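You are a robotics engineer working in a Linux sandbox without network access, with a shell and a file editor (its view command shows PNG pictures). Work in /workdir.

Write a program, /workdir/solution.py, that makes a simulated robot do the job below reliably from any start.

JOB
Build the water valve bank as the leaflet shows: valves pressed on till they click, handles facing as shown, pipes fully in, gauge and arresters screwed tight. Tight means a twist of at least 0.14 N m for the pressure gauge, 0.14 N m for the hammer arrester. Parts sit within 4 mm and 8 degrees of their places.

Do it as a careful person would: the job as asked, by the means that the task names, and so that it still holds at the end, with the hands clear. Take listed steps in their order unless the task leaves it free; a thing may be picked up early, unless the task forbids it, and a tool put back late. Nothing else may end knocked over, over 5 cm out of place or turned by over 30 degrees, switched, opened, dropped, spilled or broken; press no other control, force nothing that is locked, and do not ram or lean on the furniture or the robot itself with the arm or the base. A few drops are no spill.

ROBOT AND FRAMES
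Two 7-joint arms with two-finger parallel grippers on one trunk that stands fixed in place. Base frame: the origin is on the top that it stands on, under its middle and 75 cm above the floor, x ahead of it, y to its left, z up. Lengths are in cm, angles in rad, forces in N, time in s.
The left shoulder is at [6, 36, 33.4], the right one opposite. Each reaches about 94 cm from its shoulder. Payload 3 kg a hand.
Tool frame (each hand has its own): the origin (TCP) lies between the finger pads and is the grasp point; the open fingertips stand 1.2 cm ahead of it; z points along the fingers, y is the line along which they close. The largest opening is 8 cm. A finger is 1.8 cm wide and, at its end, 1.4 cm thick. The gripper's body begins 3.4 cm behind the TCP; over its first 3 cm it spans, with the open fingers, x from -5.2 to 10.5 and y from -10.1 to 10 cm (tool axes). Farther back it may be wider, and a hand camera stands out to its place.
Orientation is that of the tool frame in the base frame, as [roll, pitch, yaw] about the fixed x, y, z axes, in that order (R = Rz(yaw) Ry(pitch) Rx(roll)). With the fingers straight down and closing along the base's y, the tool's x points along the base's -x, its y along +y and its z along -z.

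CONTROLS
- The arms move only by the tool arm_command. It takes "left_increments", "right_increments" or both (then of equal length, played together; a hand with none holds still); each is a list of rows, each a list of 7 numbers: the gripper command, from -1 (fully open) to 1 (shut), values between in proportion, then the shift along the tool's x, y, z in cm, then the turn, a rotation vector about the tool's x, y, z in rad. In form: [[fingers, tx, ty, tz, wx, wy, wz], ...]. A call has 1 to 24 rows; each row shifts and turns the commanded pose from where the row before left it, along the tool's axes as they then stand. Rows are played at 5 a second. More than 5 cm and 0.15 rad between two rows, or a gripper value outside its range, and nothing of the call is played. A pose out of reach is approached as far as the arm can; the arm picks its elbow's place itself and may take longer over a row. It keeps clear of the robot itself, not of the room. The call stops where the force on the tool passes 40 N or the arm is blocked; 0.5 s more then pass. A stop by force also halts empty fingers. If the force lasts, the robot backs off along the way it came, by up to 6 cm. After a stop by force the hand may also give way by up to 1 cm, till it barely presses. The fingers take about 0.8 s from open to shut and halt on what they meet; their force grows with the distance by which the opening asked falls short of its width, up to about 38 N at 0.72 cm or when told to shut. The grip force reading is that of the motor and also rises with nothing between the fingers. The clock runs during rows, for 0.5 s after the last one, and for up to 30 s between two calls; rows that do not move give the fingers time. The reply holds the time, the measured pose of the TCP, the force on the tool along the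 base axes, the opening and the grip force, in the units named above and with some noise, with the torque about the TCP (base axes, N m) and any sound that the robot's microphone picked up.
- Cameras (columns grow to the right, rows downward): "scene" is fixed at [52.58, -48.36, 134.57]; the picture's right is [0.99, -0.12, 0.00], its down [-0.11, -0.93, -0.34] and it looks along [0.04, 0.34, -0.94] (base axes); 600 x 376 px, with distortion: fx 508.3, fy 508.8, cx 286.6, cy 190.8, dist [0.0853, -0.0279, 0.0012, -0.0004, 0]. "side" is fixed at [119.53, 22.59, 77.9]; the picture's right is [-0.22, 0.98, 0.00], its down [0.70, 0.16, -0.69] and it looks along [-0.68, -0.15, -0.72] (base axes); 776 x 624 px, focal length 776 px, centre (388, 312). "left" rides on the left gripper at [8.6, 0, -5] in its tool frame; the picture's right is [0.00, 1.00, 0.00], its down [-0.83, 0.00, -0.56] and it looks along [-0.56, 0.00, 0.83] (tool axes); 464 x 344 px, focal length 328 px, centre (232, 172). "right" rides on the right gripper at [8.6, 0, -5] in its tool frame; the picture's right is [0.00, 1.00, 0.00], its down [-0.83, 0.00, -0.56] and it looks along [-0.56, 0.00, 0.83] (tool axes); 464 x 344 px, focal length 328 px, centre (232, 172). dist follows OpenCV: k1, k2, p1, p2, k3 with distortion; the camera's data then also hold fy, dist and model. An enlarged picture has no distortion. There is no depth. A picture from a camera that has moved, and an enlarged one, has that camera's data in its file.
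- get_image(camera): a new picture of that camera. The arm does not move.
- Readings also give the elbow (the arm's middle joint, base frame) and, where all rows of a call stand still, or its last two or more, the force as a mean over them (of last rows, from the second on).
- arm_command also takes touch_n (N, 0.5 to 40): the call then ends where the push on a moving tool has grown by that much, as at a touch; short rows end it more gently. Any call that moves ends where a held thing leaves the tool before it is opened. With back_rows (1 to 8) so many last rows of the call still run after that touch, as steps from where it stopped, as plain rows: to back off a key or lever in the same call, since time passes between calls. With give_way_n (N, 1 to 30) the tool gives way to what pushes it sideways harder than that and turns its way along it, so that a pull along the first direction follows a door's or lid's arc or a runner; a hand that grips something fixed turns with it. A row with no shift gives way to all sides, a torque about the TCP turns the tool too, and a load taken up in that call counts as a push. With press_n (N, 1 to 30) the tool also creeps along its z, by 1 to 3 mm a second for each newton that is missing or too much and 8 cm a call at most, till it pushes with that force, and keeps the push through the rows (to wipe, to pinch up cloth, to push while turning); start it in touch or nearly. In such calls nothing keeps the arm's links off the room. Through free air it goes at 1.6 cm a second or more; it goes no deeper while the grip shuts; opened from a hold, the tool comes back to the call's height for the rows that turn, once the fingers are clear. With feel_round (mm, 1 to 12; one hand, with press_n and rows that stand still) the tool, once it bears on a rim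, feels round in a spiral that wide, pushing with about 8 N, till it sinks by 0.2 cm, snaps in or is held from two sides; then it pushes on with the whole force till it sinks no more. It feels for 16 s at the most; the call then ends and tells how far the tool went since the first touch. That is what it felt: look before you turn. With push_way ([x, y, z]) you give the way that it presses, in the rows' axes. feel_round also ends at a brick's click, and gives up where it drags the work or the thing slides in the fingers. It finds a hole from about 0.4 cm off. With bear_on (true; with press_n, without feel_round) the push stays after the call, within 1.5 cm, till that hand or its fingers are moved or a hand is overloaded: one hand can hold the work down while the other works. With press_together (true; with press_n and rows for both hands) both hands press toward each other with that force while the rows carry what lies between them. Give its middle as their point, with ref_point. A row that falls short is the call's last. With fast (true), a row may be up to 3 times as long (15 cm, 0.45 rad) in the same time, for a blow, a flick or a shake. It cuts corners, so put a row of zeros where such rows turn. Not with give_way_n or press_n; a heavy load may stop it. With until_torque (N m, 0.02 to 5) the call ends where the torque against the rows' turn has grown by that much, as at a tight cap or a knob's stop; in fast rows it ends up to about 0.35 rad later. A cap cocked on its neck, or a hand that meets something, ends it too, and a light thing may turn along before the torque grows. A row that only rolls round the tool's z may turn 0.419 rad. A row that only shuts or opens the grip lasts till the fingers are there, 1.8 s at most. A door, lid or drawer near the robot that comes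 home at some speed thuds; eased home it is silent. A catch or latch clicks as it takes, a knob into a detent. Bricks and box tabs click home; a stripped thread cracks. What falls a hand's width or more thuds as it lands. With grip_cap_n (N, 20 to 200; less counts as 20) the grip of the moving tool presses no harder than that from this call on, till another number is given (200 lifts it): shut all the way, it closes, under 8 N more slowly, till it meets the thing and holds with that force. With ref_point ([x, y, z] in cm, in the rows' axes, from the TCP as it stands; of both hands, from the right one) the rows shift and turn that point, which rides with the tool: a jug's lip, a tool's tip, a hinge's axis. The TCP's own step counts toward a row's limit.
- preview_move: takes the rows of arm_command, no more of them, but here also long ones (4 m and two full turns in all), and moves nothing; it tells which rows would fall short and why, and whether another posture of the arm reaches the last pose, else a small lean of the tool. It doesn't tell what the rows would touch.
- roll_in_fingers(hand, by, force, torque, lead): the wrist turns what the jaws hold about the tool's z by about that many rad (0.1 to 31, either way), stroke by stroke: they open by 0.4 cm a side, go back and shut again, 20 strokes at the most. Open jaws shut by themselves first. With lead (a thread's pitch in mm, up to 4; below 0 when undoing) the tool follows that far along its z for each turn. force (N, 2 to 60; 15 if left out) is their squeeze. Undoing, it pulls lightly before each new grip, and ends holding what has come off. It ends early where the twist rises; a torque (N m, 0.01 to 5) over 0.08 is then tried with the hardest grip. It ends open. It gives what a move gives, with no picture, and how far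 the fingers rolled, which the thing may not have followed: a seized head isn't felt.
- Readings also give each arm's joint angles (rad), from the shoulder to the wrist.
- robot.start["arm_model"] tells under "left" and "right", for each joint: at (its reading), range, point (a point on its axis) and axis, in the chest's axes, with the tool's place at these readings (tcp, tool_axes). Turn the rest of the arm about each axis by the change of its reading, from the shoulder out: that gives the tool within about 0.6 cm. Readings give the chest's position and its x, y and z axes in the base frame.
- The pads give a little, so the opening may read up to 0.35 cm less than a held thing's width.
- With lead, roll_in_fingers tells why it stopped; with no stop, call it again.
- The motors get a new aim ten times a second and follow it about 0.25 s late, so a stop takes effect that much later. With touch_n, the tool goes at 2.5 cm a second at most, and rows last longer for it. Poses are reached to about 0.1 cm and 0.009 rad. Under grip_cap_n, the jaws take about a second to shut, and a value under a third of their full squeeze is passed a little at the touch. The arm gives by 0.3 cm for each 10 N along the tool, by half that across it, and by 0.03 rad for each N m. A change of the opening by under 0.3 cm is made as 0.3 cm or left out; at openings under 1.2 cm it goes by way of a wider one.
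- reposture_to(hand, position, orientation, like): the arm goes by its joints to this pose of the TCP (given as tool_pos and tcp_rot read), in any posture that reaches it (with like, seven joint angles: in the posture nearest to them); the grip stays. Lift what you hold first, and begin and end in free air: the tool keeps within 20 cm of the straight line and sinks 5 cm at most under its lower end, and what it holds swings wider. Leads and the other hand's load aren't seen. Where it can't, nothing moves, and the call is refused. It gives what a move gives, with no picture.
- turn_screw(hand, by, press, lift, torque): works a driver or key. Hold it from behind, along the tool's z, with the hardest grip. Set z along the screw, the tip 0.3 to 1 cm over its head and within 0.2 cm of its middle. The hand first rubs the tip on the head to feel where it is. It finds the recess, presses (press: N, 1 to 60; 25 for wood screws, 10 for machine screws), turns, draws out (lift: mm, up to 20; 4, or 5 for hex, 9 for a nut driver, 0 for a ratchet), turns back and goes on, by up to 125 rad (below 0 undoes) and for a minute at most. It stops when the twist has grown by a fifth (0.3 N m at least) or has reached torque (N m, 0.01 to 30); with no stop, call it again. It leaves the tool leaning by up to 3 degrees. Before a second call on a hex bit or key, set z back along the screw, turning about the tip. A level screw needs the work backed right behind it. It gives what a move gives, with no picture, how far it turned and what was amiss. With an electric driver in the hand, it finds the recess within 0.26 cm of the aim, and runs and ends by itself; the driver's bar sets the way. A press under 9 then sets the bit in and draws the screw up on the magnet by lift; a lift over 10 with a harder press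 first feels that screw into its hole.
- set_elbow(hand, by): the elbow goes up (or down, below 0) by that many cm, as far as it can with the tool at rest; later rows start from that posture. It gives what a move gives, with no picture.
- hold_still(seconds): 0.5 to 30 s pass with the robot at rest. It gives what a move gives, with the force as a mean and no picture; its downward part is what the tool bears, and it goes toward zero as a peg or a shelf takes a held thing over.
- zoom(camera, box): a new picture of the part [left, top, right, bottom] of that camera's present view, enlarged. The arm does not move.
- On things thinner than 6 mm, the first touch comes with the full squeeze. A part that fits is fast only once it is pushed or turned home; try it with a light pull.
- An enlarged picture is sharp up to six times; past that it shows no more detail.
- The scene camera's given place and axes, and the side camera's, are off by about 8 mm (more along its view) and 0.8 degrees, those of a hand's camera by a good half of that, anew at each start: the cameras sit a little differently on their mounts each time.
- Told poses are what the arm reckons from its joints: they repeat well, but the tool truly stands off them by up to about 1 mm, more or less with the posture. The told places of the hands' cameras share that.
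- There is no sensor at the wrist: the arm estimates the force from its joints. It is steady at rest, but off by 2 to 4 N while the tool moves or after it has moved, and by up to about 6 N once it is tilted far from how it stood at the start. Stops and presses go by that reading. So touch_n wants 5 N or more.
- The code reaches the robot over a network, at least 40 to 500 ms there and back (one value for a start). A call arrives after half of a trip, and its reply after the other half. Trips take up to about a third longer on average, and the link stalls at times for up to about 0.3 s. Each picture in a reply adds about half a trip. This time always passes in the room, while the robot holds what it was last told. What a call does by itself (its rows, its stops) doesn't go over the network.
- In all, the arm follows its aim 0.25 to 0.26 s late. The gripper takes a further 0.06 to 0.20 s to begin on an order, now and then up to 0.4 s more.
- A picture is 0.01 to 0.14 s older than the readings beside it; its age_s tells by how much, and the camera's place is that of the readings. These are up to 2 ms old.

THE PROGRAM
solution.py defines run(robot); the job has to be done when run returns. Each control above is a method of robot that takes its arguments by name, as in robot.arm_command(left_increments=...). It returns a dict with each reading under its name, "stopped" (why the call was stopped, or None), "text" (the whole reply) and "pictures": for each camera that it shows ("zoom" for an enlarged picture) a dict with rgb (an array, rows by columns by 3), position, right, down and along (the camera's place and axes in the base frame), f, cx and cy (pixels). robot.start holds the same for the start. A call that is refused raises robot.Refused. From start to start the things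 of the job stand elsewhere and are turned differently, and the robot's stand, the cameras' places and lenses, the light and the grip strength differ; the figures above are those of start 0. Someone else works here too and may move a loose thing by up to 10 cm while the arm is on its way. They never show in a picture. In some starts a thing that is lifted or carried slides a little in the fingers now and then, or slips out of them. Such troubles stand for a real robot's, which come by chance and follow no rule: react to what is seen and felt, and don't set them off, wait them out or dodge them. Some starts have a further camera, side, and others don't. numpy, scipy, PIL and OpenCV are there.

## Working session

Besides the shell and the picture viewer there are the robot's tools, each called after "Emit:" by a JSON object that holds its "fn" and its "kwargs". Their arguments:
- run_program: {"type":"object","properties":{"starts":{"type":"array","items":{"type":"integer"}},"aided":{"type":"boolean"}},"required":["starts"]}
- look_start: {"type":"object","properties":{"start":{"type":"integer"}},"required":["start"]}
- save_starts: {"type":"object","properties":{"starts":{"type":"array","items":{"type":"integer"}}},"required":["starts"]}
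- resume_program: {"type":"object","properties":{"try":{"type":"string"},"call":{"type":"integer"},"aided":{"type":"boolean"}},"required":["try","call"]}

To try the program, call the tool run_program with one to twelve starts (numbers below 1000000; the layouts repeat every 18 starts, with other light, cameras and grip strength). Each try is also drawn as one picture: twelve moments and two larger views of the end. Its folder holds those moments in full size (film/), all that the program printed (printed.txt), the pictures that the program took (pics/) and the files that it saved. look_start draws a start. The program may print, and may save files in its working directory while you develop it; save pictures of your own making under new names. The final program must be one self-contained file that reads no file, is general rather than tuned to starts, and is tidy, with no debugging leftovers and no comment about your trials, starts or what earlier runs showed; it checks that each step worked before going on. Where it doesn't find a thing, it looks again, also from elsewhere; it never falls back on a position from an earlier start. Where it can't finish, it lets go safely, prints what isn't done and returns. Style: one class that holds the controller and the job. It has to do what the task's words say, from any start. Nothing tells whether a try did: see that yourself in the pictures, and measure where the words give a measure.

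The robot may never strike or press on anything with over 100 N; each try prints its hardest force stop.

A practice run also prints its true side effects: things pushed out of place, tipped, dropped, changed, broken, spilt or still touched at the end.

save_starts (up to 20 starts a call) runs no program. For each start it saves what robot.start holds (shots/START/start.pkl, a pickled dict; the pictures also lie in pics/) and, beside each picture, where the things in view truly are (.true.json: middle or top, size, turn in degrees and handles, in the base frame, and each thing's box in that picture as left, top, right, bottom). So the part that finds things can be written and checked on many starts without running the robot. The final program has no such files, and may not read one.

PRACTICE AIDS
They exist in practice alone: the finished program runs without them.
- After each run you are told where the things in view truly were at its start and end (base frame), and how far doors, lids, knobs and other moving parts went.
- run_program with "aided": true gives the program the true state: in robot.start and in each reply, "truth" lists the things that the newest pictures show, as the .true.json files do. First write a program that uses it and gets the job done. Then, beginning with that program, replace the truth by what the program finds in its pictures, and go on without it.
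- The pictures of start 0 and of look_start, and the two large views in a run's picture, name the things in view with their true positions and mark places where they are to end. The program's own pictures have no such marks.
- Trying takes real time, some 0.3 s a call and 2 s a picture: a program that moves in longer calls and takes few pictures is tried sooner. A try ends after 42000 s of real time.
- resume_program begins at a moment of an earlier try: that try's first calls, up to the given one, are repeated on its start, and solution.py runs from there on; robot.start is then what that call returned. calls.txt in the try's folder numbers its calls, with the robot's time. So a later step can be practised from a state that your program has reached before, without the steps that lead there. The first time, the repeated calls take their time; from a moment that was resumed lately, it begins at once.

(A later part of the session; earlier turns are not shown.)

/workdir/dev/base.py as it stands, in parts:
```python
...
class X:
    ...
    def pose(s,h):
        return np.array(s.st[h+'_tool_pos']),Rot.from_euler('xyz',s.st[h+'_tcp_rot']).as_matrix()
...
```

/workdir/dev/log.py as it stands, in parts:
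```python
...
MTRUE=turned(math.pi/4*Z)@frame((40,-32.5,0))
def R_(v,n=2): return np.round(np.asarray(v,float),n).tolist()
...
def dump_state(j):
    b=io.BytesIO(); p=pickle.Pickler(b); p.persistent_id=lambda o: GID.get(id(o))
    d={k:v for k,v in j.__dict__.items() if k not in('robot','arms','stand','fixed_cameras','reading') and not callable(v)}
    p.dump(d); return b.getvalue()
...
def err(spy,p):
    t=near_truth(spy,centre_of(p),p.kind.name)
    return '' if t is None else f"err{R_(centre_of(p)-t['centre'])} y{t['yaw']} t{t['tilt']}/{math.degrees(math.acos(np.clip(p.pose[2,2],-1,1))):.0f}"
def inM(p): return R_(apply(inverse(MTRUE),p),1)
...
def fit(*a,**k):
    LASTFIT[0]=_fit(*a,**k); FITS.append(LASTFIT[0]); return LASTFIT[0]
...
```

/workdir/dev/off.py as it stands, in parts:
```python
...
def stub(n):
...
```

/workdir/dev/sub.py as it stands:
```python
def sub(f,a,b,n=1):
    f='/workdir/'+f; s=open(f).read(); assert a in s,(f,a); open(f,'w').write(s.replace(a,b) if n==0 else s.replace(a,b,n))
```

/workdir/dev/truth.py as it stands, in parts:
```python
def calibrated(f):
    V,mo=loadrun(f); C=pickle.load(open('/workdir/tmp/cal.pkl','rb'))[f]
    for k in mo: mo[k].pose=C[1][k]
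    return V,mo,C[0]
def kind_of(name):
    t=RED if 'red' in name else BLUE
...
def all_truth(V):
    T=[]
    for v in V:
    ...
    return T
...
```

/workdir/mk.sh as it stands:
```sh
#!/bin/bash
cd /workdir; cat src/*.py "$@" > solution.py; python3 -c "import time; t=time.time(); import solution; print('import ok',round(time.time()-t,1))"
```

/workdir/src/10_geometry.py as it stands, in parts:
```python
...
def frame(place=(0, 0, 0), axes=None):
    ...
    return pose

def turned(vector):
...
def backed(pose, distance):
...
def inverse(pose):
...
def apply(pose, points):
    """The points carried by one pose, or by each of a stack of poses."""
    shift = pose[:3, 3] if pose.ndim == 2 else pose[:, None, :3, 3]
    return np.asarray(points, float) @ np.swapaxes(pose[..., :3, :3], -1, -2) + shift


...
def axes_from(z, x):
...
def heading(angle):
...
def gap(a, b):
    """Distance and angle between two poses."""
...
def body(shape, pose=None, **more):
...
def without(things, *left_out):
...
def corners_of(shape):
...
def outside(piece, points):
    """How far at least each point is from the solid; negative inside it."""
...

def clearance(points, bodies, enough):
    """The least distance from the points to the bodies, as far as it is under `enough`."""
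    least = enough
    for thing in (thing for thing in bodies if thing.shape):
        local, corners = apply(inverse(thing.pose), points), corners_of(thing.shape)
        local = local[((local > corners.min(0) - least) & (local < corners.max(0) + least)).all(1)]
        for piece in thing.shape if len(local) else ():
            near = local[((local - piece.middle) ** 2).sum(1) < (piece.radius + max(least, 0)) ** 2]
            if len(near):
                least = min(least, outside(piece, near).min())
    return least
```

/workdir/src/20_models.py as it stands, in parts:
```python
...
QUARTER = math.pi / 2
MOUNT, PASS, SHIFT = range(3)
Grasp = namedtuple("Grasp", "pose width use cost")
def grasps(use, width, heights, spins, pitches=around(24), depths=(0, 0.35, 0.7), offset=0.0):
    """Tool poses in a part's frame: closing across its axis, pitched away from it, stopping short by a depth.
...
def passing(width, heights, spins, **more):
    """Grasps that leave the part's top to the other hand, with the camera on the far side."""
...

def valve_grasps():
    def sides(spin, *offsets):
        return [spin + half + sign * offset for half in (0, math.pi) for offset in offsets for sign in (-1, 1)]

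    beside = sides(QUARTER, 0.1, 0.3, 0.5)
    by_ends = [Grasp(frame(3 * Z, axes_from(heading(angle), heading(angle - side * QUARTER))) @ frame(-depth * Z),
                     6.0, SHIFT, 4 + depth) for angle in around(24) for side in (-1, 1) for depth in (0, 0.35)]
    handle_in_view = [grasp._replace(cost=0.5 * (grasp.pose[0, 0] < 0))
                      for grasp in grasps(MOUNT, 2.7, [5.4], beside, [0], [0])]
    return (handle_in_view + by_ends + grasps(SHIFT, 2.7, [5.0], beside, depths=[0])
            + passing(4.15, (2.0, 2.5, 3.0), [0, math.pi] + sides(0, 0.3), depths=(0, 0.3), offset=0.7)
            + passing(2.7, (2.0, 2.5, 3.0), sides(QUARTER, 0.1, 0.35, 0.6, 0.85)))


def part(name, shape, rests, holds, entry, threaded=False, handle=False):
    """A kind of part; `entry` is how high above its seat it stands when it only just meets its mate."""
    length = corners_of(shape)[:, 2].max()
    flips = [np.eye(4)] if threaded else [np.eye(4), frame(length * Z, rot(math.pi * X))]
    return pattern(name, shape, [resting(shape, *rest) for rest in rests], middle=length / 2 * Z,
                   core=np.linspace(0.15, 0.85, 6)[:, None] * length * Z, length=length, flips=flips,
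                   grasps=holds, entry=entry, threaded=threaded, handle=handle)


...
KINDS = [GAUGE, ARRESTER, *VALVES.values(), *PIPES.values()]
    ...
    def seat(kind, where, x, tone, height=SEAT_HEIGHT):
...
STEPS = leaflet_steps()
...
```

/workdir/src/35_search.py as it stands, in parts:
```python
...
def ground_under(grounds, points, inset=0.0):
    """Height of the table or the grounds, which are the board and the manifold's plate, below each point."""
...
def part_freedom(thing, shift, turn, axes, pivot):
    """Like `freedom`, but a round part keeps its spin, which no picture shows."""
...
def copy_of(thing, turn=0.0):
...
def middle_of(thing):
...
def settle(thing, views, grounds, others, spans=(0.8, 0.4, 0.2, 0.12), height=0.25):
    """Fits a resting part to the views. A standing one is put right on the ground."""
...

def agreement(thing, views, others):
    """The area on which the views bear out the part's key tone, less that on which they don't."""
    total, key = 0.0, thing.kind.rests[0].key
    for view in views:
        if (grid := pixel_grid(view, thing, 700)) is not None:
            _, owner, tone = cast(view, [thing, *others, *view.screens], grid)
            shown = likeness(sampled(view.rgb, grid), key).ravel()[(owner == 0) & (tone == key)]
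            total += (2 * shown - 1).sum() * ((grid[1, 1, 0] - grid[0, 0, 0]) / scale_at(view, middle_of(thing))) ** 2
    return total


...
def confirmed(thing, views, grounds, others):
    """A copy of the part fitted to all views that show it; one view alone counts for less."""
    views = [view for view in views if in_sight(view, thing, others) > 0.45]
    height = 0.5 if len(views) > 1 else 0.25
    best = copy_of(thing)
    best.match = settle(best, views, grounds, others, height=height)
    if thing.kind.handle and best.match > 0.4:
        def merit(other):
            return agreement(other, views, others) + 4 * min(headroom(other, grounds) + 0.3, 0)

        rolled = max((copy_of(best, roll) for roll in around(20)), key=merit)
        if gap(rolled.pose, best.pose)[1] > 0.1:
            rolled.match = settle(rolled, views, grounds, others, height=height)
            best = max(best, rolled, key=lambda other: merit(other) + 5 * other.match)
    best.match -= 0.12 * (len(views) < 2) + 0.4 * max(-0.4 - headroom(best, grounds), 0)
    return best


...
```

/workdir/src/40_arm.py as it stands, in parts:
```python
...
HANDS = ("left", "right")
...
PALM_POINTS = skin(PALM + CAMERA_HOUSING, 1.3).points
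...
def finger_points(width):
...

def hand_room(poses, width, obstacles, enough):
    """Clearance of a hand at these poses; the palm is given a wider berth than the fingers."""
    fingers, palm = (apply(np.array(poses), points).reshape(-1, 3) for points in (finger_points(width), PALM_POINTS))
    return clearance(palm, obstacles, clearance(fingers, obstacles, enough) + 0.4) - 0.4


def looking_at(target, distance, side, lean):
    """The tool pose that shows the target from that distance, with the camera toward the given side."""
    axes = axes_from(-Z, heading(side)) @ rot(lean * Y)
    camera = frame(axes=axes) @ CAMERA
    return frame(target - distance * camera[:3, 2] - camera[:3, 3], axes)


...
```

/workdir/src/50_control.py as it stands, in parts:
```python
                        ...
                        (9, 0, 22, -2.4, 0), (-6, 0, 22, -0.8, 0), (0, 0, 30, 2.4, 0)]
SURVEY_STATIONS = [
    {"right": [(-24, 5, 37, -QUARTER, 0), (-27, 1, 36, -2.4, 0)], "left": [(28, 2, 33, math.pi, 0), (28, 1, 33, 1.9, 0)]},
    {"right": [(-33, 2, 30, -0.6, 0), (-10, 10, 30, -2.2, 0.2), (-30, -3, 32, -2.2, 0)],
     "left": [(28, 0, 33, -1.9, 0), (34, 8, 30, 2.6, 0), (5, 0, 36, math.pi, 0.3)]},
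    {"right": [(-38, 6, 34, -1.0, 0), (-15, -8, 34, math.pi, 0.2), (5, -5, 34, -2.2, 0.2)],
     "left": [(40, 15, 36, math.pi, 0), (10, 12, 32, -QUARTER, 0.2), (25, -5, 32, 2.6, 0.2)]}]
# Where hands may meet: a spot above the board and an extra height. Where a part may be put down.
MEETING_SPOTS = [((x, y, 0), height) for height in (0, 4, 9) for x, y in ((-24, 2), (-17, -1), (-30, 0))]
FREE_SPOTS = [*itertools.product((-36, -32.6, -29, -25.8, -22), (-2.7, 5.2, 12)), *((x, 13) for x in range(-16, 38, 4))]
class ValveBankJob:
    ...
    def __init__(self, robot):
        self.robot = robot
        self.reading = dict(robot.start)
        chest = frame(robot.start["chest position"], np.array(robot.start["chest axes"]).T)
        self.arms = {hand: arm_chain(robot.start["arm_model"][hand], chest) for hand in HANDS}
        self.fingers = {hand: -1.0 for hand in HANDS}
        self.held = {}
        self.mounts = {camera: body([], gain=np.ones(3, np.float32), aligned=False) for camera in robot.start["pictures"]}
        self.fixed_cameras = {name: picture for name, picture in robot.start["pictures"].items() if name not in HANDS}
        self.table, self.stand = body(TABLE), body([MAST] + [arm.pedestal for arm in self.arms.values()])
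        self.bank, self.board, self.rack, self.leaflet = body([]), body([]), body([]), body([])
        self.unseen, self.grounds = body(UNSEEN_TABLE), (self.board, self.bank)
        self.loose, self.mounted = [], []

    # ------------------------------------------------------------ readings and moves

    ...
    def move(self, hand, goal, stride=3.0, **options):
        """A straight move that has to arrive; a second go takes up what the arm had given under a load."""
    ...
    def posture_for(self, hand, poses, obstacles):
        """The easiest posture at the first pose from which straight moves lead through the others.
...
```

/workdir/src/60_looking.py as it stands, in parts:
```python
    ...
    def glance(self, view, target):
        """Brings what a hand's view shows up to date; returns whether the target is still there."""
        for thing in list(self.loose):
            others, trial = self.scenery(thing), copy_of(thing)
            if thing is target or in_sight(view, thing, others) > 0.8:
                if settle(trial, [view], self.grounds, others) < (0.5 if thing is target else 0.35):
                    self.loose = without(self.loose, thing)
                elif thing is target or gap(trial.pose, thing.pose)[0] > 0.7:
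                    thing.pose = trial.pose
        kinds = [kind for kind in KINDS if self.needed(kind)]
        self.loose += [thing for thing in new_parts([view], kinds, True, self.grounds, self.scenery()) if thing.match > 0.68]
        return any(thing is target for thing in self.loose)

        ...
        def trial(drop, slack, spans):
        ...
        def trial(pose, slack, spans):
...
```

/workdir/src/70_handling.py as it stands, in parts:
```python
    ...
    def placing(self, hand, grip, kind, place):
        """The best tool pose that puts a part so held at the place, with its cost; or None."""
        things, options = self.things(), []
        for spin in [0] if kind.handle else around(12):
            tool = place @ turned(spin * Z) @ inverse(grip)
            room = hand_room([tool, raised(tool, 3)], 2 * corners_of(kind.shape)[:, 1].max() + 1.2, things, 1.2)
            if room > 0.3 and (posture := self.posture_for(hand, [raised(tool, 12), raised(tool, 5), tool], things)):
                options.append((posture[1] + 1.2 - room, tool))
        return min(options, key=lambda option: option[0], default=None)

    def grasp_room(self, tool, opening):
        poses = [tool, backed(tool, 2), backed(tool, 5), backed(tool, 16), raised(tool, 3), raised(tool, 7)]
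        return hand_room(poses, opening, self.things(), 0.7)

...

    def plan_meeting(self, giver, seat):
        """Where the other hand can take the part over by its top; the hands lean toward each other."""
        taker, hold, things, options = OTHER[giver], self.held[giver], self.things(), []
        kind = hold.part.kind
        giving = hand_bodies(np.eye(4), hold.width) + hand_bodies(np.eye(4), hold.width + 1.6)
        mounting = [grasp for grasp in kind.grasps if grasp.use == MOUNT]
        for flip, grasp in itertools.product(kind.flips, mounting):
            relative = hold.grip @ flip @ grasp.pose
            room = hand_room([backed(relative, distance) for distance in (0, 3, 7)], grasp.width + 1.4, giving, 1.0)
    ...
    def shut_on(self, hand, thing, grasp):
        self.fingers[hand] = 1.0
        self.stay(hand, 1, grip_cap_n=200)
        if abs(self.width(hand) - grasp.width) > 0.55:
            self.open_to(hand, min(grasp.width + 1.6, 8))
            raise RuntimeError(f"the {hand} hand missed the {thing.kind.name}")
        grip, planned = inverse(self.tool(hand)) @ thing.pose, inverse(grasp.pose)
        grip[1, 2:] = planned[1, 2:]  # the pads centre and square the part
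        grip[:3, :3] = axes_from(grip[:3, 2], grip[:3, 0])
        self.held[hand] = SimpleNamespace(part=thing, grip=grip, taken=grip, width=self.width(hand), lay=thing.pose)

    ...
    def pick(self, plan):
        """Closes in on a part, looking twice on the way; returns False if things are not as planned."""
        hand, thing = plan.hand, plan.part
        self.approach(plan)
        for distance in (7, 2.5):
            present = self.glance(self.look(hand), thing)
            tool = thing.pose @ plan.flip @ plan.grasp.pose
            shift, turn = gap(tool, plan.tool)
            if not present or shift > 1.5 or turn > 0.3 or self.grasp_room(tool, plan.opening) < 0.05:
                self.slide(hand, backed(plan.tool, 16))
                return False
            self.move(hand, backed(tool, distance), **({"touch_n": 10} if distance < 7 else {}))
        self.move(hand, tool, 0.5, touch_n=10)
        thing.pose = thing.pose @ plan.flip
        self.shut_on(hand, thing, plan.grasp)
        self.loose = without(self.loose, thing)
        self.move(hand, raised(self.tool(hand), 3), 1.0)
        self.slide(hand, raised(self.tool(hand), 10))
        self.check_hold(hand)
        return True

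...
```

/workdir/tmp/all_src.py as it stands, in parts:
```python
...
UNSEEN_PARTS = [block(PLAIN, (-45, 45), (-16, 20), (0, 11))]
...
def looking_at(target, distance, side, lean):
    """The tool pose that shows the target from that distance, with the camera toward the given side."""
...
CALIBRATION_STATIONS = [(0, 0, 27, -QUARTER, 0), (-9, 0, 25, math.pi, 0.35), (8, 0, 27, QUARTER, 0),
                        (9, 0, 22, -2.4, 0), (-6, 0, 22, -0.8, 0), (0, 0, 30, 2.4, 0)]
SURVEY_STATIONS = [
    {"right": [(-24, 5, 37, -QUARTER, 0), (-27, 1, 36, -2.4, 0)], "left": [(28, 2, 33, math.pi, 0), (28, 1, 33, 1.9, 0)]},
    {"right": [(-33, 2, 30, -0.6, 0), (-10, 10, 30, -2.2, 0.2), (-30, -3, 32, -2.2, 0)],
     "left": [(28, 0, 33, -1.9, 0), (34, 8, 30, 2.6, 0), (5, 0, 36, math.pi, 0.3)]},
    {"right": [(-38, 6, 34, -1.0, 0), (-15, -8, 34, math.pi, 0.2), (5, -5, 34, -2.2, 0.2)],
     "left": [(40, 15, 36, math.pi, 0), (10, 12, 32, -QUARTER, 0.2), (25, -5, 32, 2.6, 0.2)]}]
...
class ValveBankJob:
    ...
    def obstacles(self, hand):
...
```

View /workdir/tmp/m.png

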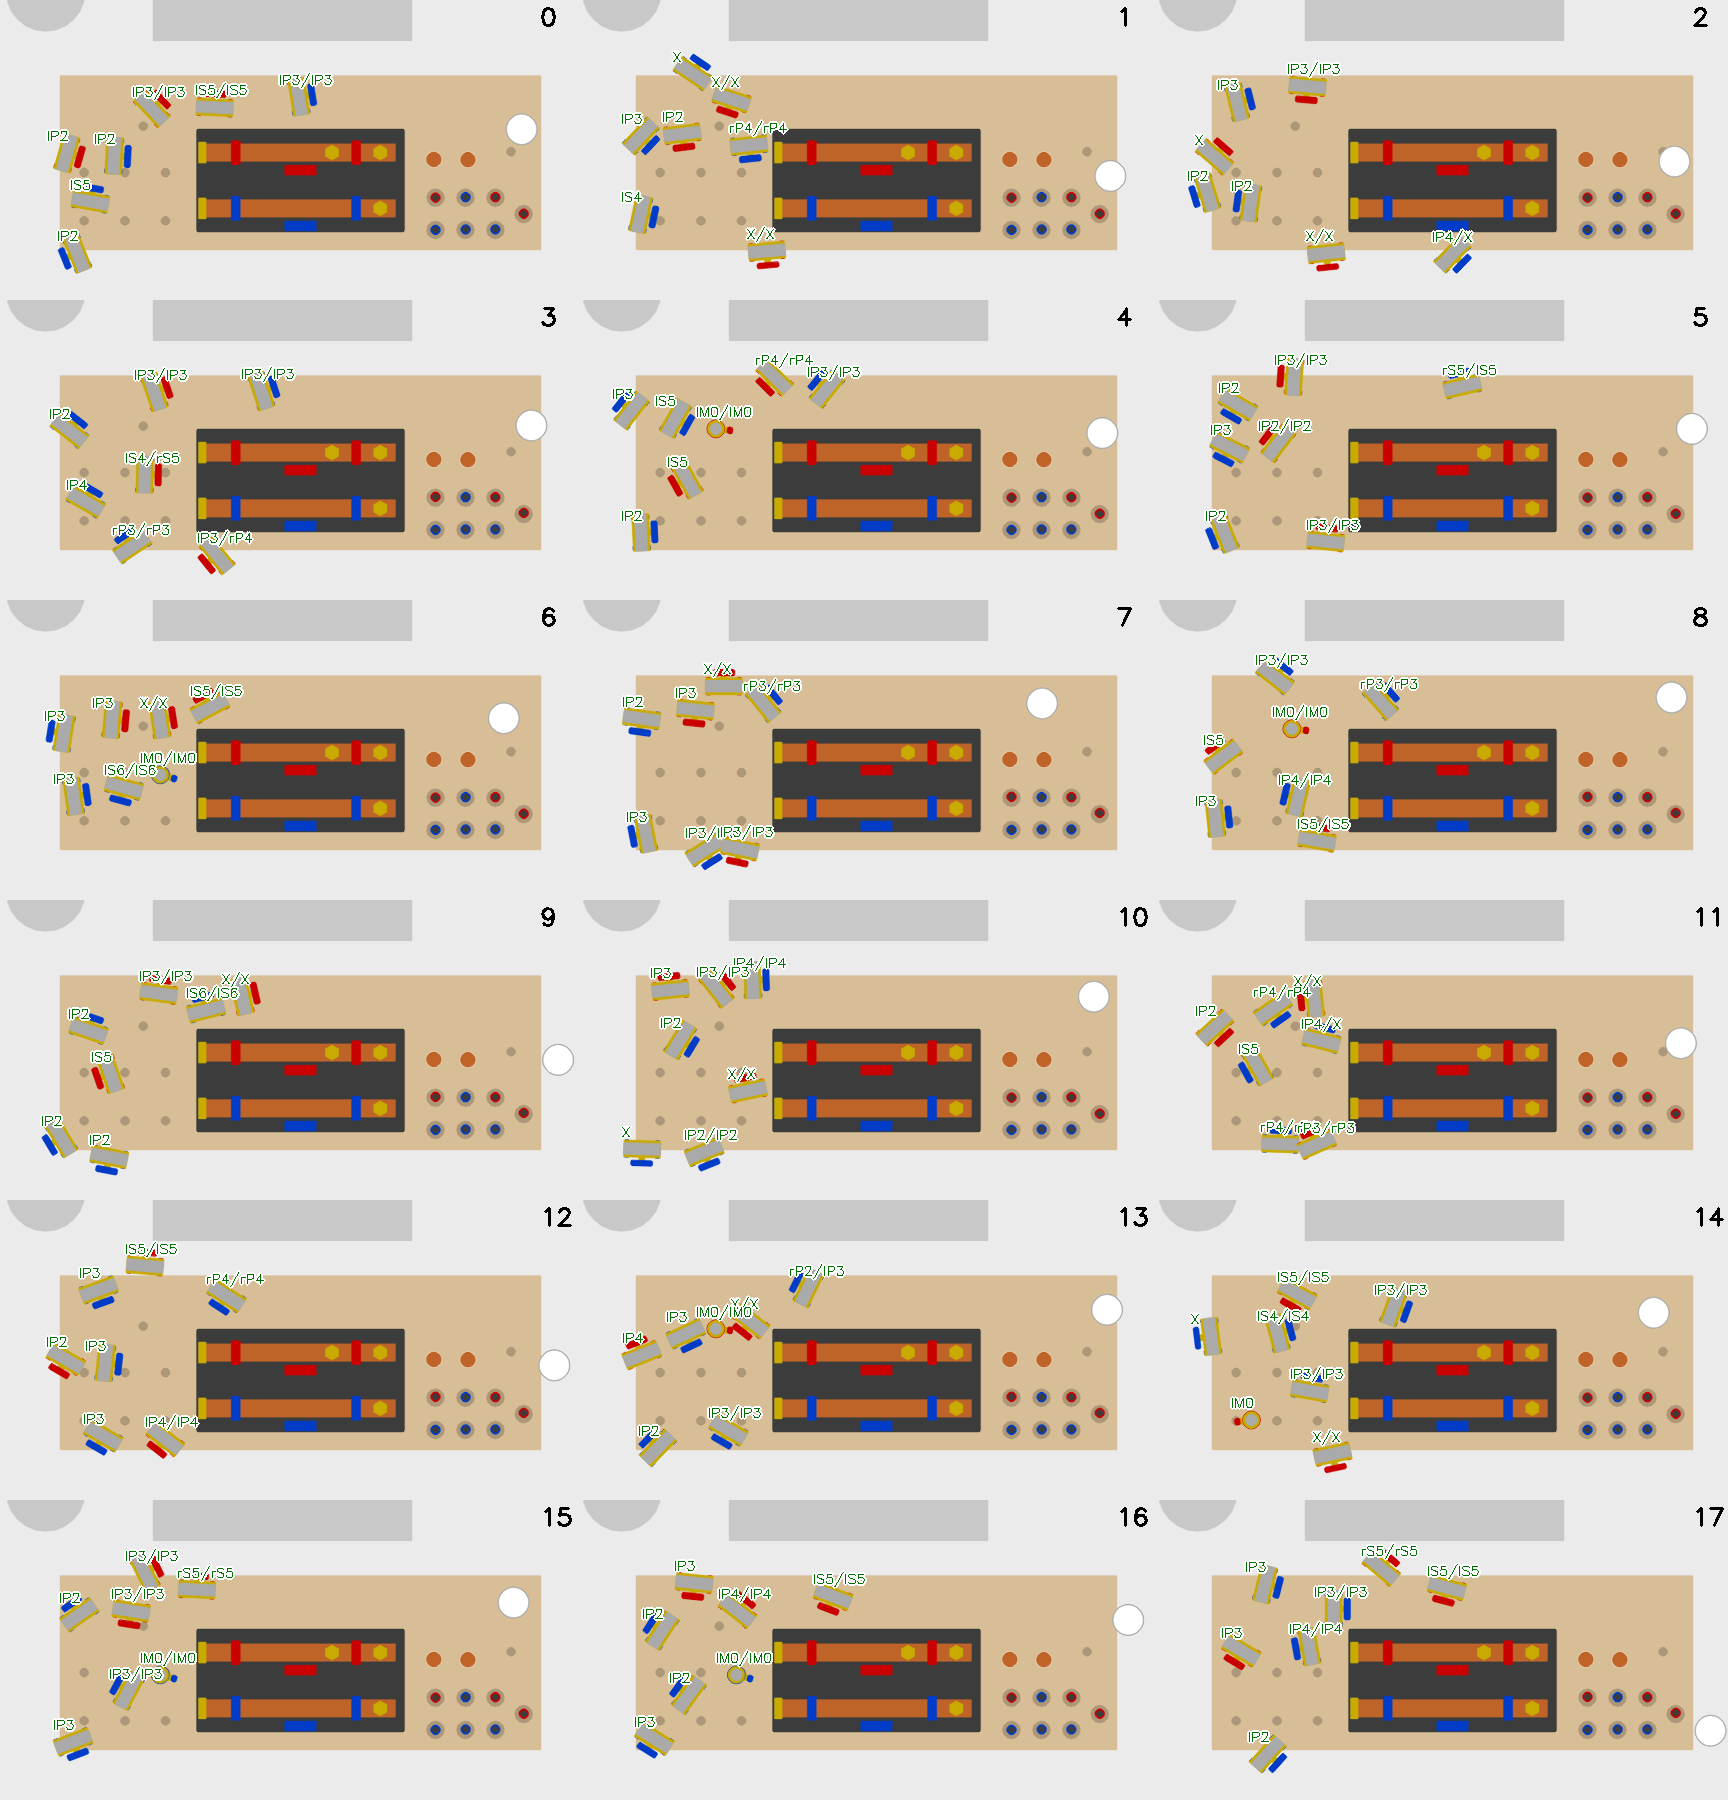

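```bash
cd /workdir && python3 - <<'E'
exec(open('dev/sub.py').read())
def replace_def(f,start,end,new):
    s=open('/workdir/'+f).read(); a=s.index(start); b=s.index(end,a) if end else len(s); open('/workdir/'+f,'w').write(s[:a]+new+s[b:])
open('dev/sub.py','a').write('''def cut(f,start,end,new):
    s=open('/workdir/'+f).read(); a=s.index(start); b=s.index(end,a) if end else len(s); open('/workdir/'+f,'w').write(s[:a]+new+s[b:])
''')
replace_def('src/10_geometry.py','def clearance(points',None,'''def distances(points, bodies, enough):
    """How far each point is from the bodies, as far as that is under `enough`."""
    flat, margin = np.reshape(points, (-1, 3)), max(enough, 0)
    least = np.full(len(flat), float(enough))
    for thing in (thing for thing in bodies if thing.shape):
        local, corners = apply(inverse(thing.pose), flat), corners_of(thing.shape)
        rows = np.flatnonzero(((local > corners.min(0) - margin) & (local < corners.max(0) + margin)).all(1))
        local = local[rows]
        for piece in thing.shape if len(rows) else ():
            near = ((local - piece.middle) ** 2).sum(1) < (piece.radius + margin) ** 2
            least[rows[near]] = np.minimum(least[rows[near]], outside(piece, local[near]))
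    return least.reshape(np.shape(points)[:-1])


def clearance(points, bodies, enough):
    return distances(points, bodies, enough).min()


''')
replace_def('src/40_arm.py','def hand_room(','def looking_at','''def hand_rooms(tools, widths, obstacles, enough):
    """Clearance of a hand at each of these poses, if it has any; the palm is given a wider berth than the fingers."""
    tools, sides = np.array(tools), np.sign(finger_points(1)[:, 1:2]) * Y
    fingers = finger_points(0) + np.reshape(widths, (-1, 1, 1)) / 2 * sides
    rooms = distances(apply(tools, fingers), obstacles, enough).min(1)
    free = rooms > -0.3
    rooms[free] = np.minimum(rooms[free], distances(apply(tools[free], PALM_POINTS), obstacles, enough + 0.4).min(1) - 0.4)
    return rooms


def hand_room(tools, width, obstacles, enough):
    return hand_rooms(tools, width, obstacles, enough).min()


def grasp_rooms(tools, openings, obstacles):
    """Clearance of a hand that comes in along its fingers to each of these poses, and then lifts."""
    rooms = hand_rooms(tools, openings, obstacles, 0.7)
    for step, size in ((backed, 2), (backed, 5), (backed, 16), (raised, 3), (raised, 7)):
        if (free := rooms > -0.3).any():
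            rooms[free] = np.minimum(rooms[free], hand_rooms(step(tools[free], size), openings[free], obstacles, 0.7))
    return rooms


''')
replace_def('src/20_models.py','def valve_grasps','def part(','''def valve_grasps():
    beside = [QUARTER + half + sign * offset for half in (0, math.pi) for sign in (-1, 1) for offset in (0.1, 0.3, 0.5)]
    by_ends = [Grasp(frame(3 * Z, axes_from(heading(angle), heading(angle - QUARTER))) @ frame((aside, 0, -depth)),
                     6.0, SHIFT, 4 + depth + abs(aside))
               for angle in around(24) for aside in (-0.5, 0, 0.5) for depth in (0, 0.35, 0.7, 1.1, 1.4)]
    handle_in_view = [grasp._replace(cost=0.5 * (grasp.pose[0, 0] < 0))
                      for grasp in grasps(MOUNT, 2.7, [5.4], beside, [0], [0])]
    return (handle_in_view + by_ends + grasps(SHIFT, 2.7, [5.0], beside, depths=[0])
            + grasps(SHIFT, 4.15, (3.0, 2.2, 1.4), [0, math.pi], depths=(0, 0.4, 0.8), offset=0.7)
            + passing(4.15, (2.0, 2.5, 3.0), [0, math.pi], depths=(0, 0.3, 0.6), offset=0.7)
            + passing(2.7, (2.0, 2.5, 3.0), beside))


# The hand may stand askew to a grasp by these turns, at a cost: shutting squares the part.
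SKEWS = [(turned((roll, 0, yaw)), abs(roll) + 3 * abs(yaw)) for roll in (0, -0.15, 0.15, -0.3, 0.3) for yaw in (0, -0.2, 0.2)]


''')
replace_def('src/70_handling.py','    def grasp_room(','    def plan_meeting','''    def grasp_options(self, parts):
        """Free ways to take the parts from above, roughly cheapest first, with the least cost still to come."""
        options, things = [], self.things()
        for thing in parts:
            squares = np.array([grasp.pose for grasp in thing.kind.grasps])
            for flip, (skew, penalty) in itertools.product(thing.kind.flips, SKEWS):
                tools = thing.pose @ flip @ squares @ skew
                options += [(grasp.cost + penalty + 2.5 * math.acos(-max(tool[2, 2], -1)), thing, flip, grasp, skew, tool)
                            for k in np.flatnonzero(tools[:, 2, 2] < -0.7)
                            for grasp, tool in [(thing.kind.grasps[k], tools[k])] if grasp.use != MOUNT or not penalty]
        options.sort(key=lambda option: option[0])
        for first in range(0, len(options), 100):
            batch = options[first:first + 100]
            tools, widths = np.array([option[5] for option in batch]), np.array([option[3].width for option in batch])
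            plays = [(widths + play, grasp_rooms(tools, widths + play, things), penalty) for play, penalty in ((1.6, 0), (0.9, 0.6))]
            for k, (cost, thing, flip, grasp, skew, tool) in enumerate(batch):
                extra, opening = min((penalty + 2 * max(0.5 - rooms[k], 0) if rooms[k] > 0.12 else math.inf, openings[k])
                                     for openings, rooms, penalty in plays)
                if extra < math.inf and hand_room([flip @ grasp.pose], grasp.width + 0.4, [body(thing.shape)], 0.1) > 0.03:
                    extra += 1.5 * sum(distance < 1 and angle < 0.3 for distance, angle in (gap(tool, snag) for snag in self.snags))
                    yield cost, SimpleNamespace(cost=cost + extra, part=thing, flip=flip, grasp=grasp, skew=skew,
                                                tool=tool, opening=opening)

    def plan_pick(self, parts, seat=None):
        """The cheapest free and reachable way to take one of the parts, for that seat or just away."""
        things, best, reaches, placings = self.things(), None, {}, {}
        for least, plan in self.grasp_options(parts):
            if best and least + 0.15 > best.cost:
                break
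            for hand in HANDS if not best or plan.cost + 0.15 < best.cost else ():
                way = [backed(plan.tool, 16), backed(plan.tool, 7), plan.tool]
                region = hand, id(plan.part), (5 * plan.tool[:3, ::2][:, :2]).round().astype(int).tobytes()
                if plan.cost + reaches.get(region, 0) + 0.15 > (best.cost if best else 1e9):
                    continue
                posture = self.posture_for(hand, way, things)
                reaches[region] = posture[1] if posture else math.inf
                total = plan.cost + reaches[region]
                if posture and seat and plan.grasp.use == MOUNT:
                    key = hand, seat.kind.handle and id(plan.grasp)
                    if key not in placings:
                        placings[key] = self.placing(hand, inverse(plan.grasp.pose), seat.kind, self.bank.pose @ seat.pose)
                    total += 0.3 * placings[key][0] if placings[key] else math.inf
                if total < (best.cost if best else math.inf):
                    best = SimpleNamespace(**{**vars(plan), "hand": hand, "cost": total})
        return best

''')
sub('src/70_handling.py','''        grip, planned = inverse(self.tool(hand)) @ thing.pose, inverse(grasp.pose)
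        grip[1, 2:] = planned[1, 2:]  # the pads centre and square the part
        grip[:3, :3] = axes_from(grip[:3, 2], grip[:3, 0])
''','''        met, closing = inverse(thing.pose) @ self.tool(hand), grasp.pose[:3, 1]
        centred = met[:3, 3] + closing * (closing @ (grasp.pose[:3, 3] - met[:3, 3]))
        grip = inverse(frame(centred, np.roll(axes_from(closing, met[:3, 2]), -1, axis=1)))
''')
sub('src/70_handling.py','''            tool = thing.pose @ plan.flip @ plan.grasp.pose
            shift, turn = gap(tool, plan.tool)
            if not present or shift > 1.5 or turn > 0.3 or self.grasp_room(tool, plan.opening) < 0.05:
''','''            tool = thing.pose @ plan.flip @ plan.grasp.pose @ plan.skew
            shift, turn = gap(tool, plan.tool)
            room = grasp_rooms(tool[None], np.array([plan.opening]), self.things())[0]
            if not present or shift > 1.5 or turn > 0.3 or room < -0.03:
''')
sub('src/70_handling.py','''        self.move(hand, tool, 0.5, touch_n=10)
        thing.pose = thing.pose @ plan.flip
        self.shut_on(hand, thing, plan.grasp)
''','''        self.snags.append(tool)
        self.move(hand, tool, 0.5, touch_n=10)
        thing.pose = thing.pose @ plan.flip
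        self.shut_on(hand, thing, plan.grasp)
        self.snags.pop()
''')
sub('src/50_control.py',"        self.loose, self.mounted = [], []\n","        self.loose, self.mounted = [], []\n        self.snags = []  # tool poses at which a grasp came to nothing\n")
sub('src/10_geometry.py','''    shift = pose[:3, 3] if pose.ndim == 2 else pose[:, None, :3, 3]''','''    shift = pose[:3, 3] if pose.ndim == 2 else pose[:, None, :3, 3]''')
# lying parts are bedded on the ground
sub('src/35_search.py','''def agreement(''','''def bed(thing, views, grounds, others):
    """Lays a part that lies all but flat right on the ground, if the views allow; pictures tell depth badly."""
    levels = ground_under(grounds, apply(thing.pose, thing.kind.core), 0.2)
    middle = middle_of(thing) * (1, 1, 0) + (levels[0] + thing.kind.girth) * Z
    if abs(thing.pose[2, 2]) < 0.12 and np.ptp(levels) == 0 and abs(middle[2] - middle_of(thing)[2]) < 0.6:
        flat = copy_of(thing)
        flat.pose = frame(middle, axes_from(thing.pose[:3, 2] * (1, 1, 0), thing.pose[:3, 0])) @ frame(-thing.kind.middle)
        level = frame(axes=axes_from(flat.pose[:3, 2], Z))
        free = part_freedom(flat, (0.04, 0.5, 0.5), (0.1, 0.01, 0.2), level, thing.kind.middle)
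        if fit(flat, views, others, [free], (0.3, 0.2, 0.12)) > thing.match - 0.08:
            thing.pose = flat.pose


def agreement(''')
sub('src/35_search.py','''    best.match -= 0.12''','''    bed(best, views, grounds, others)
    best.match -= 0.12''')
sub('src/60_looking.py','''                if settle(trial, [view], self.grounds, others) < (0.5 if thing is target else 0.35):
                    self.loose = without(self.loose, thing)
                elif thing is target or gap(trial.pose, thing.pose)[0] > 0.7:
''','''                trial.match = settle(trial, [view], self.grounds, others)
                if trial.match < (0.5 if thing is target else 0.35):
                    self.loose = without(self.loose, thing)
                elif thing is target or gap(trial.pose, thing.pose)[0] > 0.7:
                    bed(trial, [view], self.grounds, others)
''')
sub('src/20_models.py','''length=length, flips=flips,
''','''length=length, flips=flips,
                   girth=corners_of(shape)[:, 1].max(),
''')
sub('src/70_handling.py','2 * corners_of(kind.shape)[:, 1].max() + 1.2','2 * kind.girth + 1.2')
E
cat > tmp/surv.py <<'E'

STEPS_ALL=STEPS
_spied=spied
def spied(robot):
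    spy,j,cpu=_spied(robot)
    def stop(seat):
        spy.states[spy.n]=dump_state(j); spy.states['last']=spy.n
        T=[]
        for e in spy.log:
            for t in e['truth'] or []:
                if not any(u['name']==t['name'] and np.linalg.norm(np.subtract(u['centre'],t['centre']))<1 for u in T): T.append(t)
        spy.truth=T
        for p in j.loose:
            if p.kind.handle: print('   ',p.kind.name,inM(middle_of(p)),R_(p.match),err(spy,p))
        return False
    j.mount=stop
    return spy,j,cpu
E
./mk.sh dev/log.py tmp/surv.py; grep -n "grasp_room\b" src/*.py; python3 - <<'E'
exec(open('/workdir/dev/off.py').read())
print([len(k.grasps) for k in KINDS],[k.girth for k in KINDS])
A=axes_from(Y,Z); print(np.roll(A,-1,axis=1))
E
```

```text
import ok 1.3
[2040, 2040, 2226, 2226, 2040, 2040] [np.float64(2.5060336184206795), np.float64(1.2453269724420875), np.float64(1.4060143237249374), np.float64(1.4060143237249374), np.float64(0.7431789996831812), np.float64(0.7431789996831812)]
[[1. 0. 0.]
 [0. 1. 0.]
 [0. 0. 1.]]
```

```bash
cd /workdir && export OMP_NUM_THREADS=1 && cat > tmp/c4.py <<'E'
exec(open('/workdir/dev/off.py').read())
j=stub(4); j.unseen.shape=UNSEEN_PARTS
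def ok(h,s):
    p=MTRUE@looking_at((s[0],s[1],3),*s[2:]); r=hand_room([p],8,j.obstacles(h),3); q=j.posture_for(h,[p],j.obstacles(h)); return round(float(r),1),q and round(float(q[1]),2)
for h in HANDS: print(h,[ok(h,s) for s in CALIBRATION_STATIONS])
for b in SURVEY_STATIONS: print({h:[ok(h,s) for s in o] for h,o in b.items()})
for h in HANDS:
  for x,y,d in((-28,1,36),(-30,-4,33),(-33,8,33),(-12,12,33)):
    print(h,(x,y,d),[(a,l,r[1]) for a in(-3.1,-2.4,-1.6,-.8,0,.8,1.6,2.4) for l in(0,.25) if (r:=ok(h,(x,y,d,a,l)))[1] is not None and r[0]>2 and r[1]<.6])
E
python3 tmp/c4.py
```

```text
left [(3.0, 0.49), (3.0, 0.05), (3.0, 0.0), (3.0, 1.37), (3.0, 0.01), (3.0, 0.01)]
right [(3.0, 0.0), (3.0, 0.0), (3.0, 0.28), (3.0, 0.0), (3.0, 0.01), (3.0, 0.01)]
{'right': [(3.0, 0.09), (3.0, None)], 'left': [(3.0, 0.03), (3.0, 0.0)]}
{'right': [(3.0, 0.42), (3.0, 0.0), (3.0, None)], 'left': [(3.0, 1.74), (3.0, 0.0), (3.0, 0.04)]}
{'right': [(3.0, 0.97), (3.0, 0.01), (3.0, 0.0)], 'left': [(3.0, 0.01), (3.0, 0.69), (3.0, 0.0)]}
left (-28, 1, 36) [(-1.6, 0, 0.08), (-1.6, 0.25, 0.06), (-0.8, 0, 0.0), (-0.8, 0.25, 0.0), (0, 0, 0.0), (0, 0.25, 0.01), (0.8, 0, 0.01), (0.8, 0.25, 0.0), (1.6, 0, 0.02), (1.6, 0.25, 0.0), (2.4, 0, 0.11), (2.4, 0.25, 0.03)]
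left (-30, -4, 33) [(-1.6, 0, 0.08), (-1.6, 0.25, 0.05), (-0.8, 0, 0.0), (-0.8, 0.25, 0.0), (0, 0, 0.0), (0, 0.25, 0.0), (0.8, 0, 0.0), (0.8, 0.25, 0.0), (1.6, 0, 0.0), (1.6, 0.25, 0.0), (2.4, 0, 0.09), (2.4, 0.25, 0.02)]
left (-33, 8, 33) [(-1.6, 0, 0.05), (-1.6, 0.25, 0.02), (-0.8, 0, 0.0), (-0.8, 0.25, 0.01), (0, 0, 0.01), (0, 0.25, 0.0), (0.8, 0, 0.06), (0.8, 0.25, 0.0), (1.6, 0.25, 0.0), (2.4, 0.25, 0.04)]
left (-12, 12, 33) [(-3.1, 0.25, 0.2), (-1.6, 0, 0.28), (-1.6, 0.25, 0.28), (-0.8, 0, 0.01), (-0.8, 0.25, 0.07), (0, 0, 0.05), (0, 0.25, 0.05), (0.8, 0, 0.33), (0.8, 0.25, 0.03), (1.6, 0.25, 0.02), (2.4, 0, 0.27), (2.4, 0.25, 0.04)]
right (-28, 1, 36) [(-3.1, 0.25, 0.19), (-2.4, 0.25, 0.22), (-1.6, 0, 0.22), (-1.6, 0.25, 0.29), (-0.8, 0, 0.05), (-0.8, 0.25, 0.35), (0, 0, 0.31), (0, 0.25, 0.52), (1.6, 0.25, 0.33), (2.4, 0.25, 0.22)]
right (-30, -4, 33) [(-3.1, 0.25, 0.32), (-2.4, 0.25, 0.4), (-1.6, 0, 0.32), (-1.6, 0.25, 0.58), (-0.8, 0, 0.11), (0, 0, 0.45), (1.6, 0.25, 0.49), (2.4, 0.25, 0.34)]
right (-33, 8, 33) [(-0.8, 0, 0.33), (0, 0, 0.26)]
right (-12, 12, 33) [(-3.1, 0, 0.09), (-3.1, 0.25, 0.0), (-2.4, 0, 0.05), (-2.4, 0.25, 0.0), (-1.6, 0, 0.0), (-1.6, 0.25, 0.01), (-0.8, 0, 0.0), (-0.8, 0.25, 0.01), (0, 0, 0.14), (0, 0.25, 0.1), (1.6, 0.25, 0.25), (2.4, 0, 0.06), (2.4, 0.25, 0.01)]
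```

```bash
cd /workdir && python3 - <<'E'
exec(open('dev/sub.py').read())
cut('src/50_control.py','SURVEY_STATIONS = [','# Where hands may meet','''SURVEY_STATIONS = [
    {"right": [(-24, 5, 37, -QUARTER, 0), (-10, 8, 35, -2.4, 0)],
     "left": [(28, 2, 33, math.pi, 0), (28, 1, 33, 1.9, 0), (-31, -2, 35, 0, 0), (-28, 4, 35, 2.4, 0.25)]},
    {"right": [(-33, 2, 30, -0.8, 0), (-10, 12, 30, -QUARTER, 0.2), (-8, -9, 32, -QUARTER, 0)],
     "left": [(34, 8, 30, 2.6, 0), (5, 0, 36, math.pi, 0.3), (-33, -7, 28, -0.8, 0.25), (-31, 12, 28, 0, 0.25)]},
    {"right": [(-15, -8, 34, math.pi, 0.2), (5, -5, 34, -2.2, 0.2)],
     "left": [(40, 15, 36, math.pi, 0), (10, 12, 32, -QUARTER, 0.2), (25, -5, 32, 2.6, 0.2), (-42, 2, 34, 0, 0)]}]
''')
E
export OMP_NUM_THREADS=1; python3 tmp/c4.py | sed -n 3,5p; ./mk.sh dev/log.py tmp/surv.py
```

```text
{'right': [(3.0, 0.09), (3.0, 0.03)], 'left': [(3.0, 0.03), (3.0, 0.0), (3.0, 0.0), (3.0, 0.03)]}
{'right': [(3.0, 0.48), (3.0, 0.01), (3.0, 0.0)], 'left': [(3.0, 0.0), (3.0, 0.04), (3.0, 0.0), (3.0, 0.01)]}
{'right': [(3.0, 0.01), (3.0, 0.0)], 'left': [(3.0, 0.01), (3.0, 0.69), (3.0, 0.0), (3.0, 0.0)]}
import ok 1.0
```

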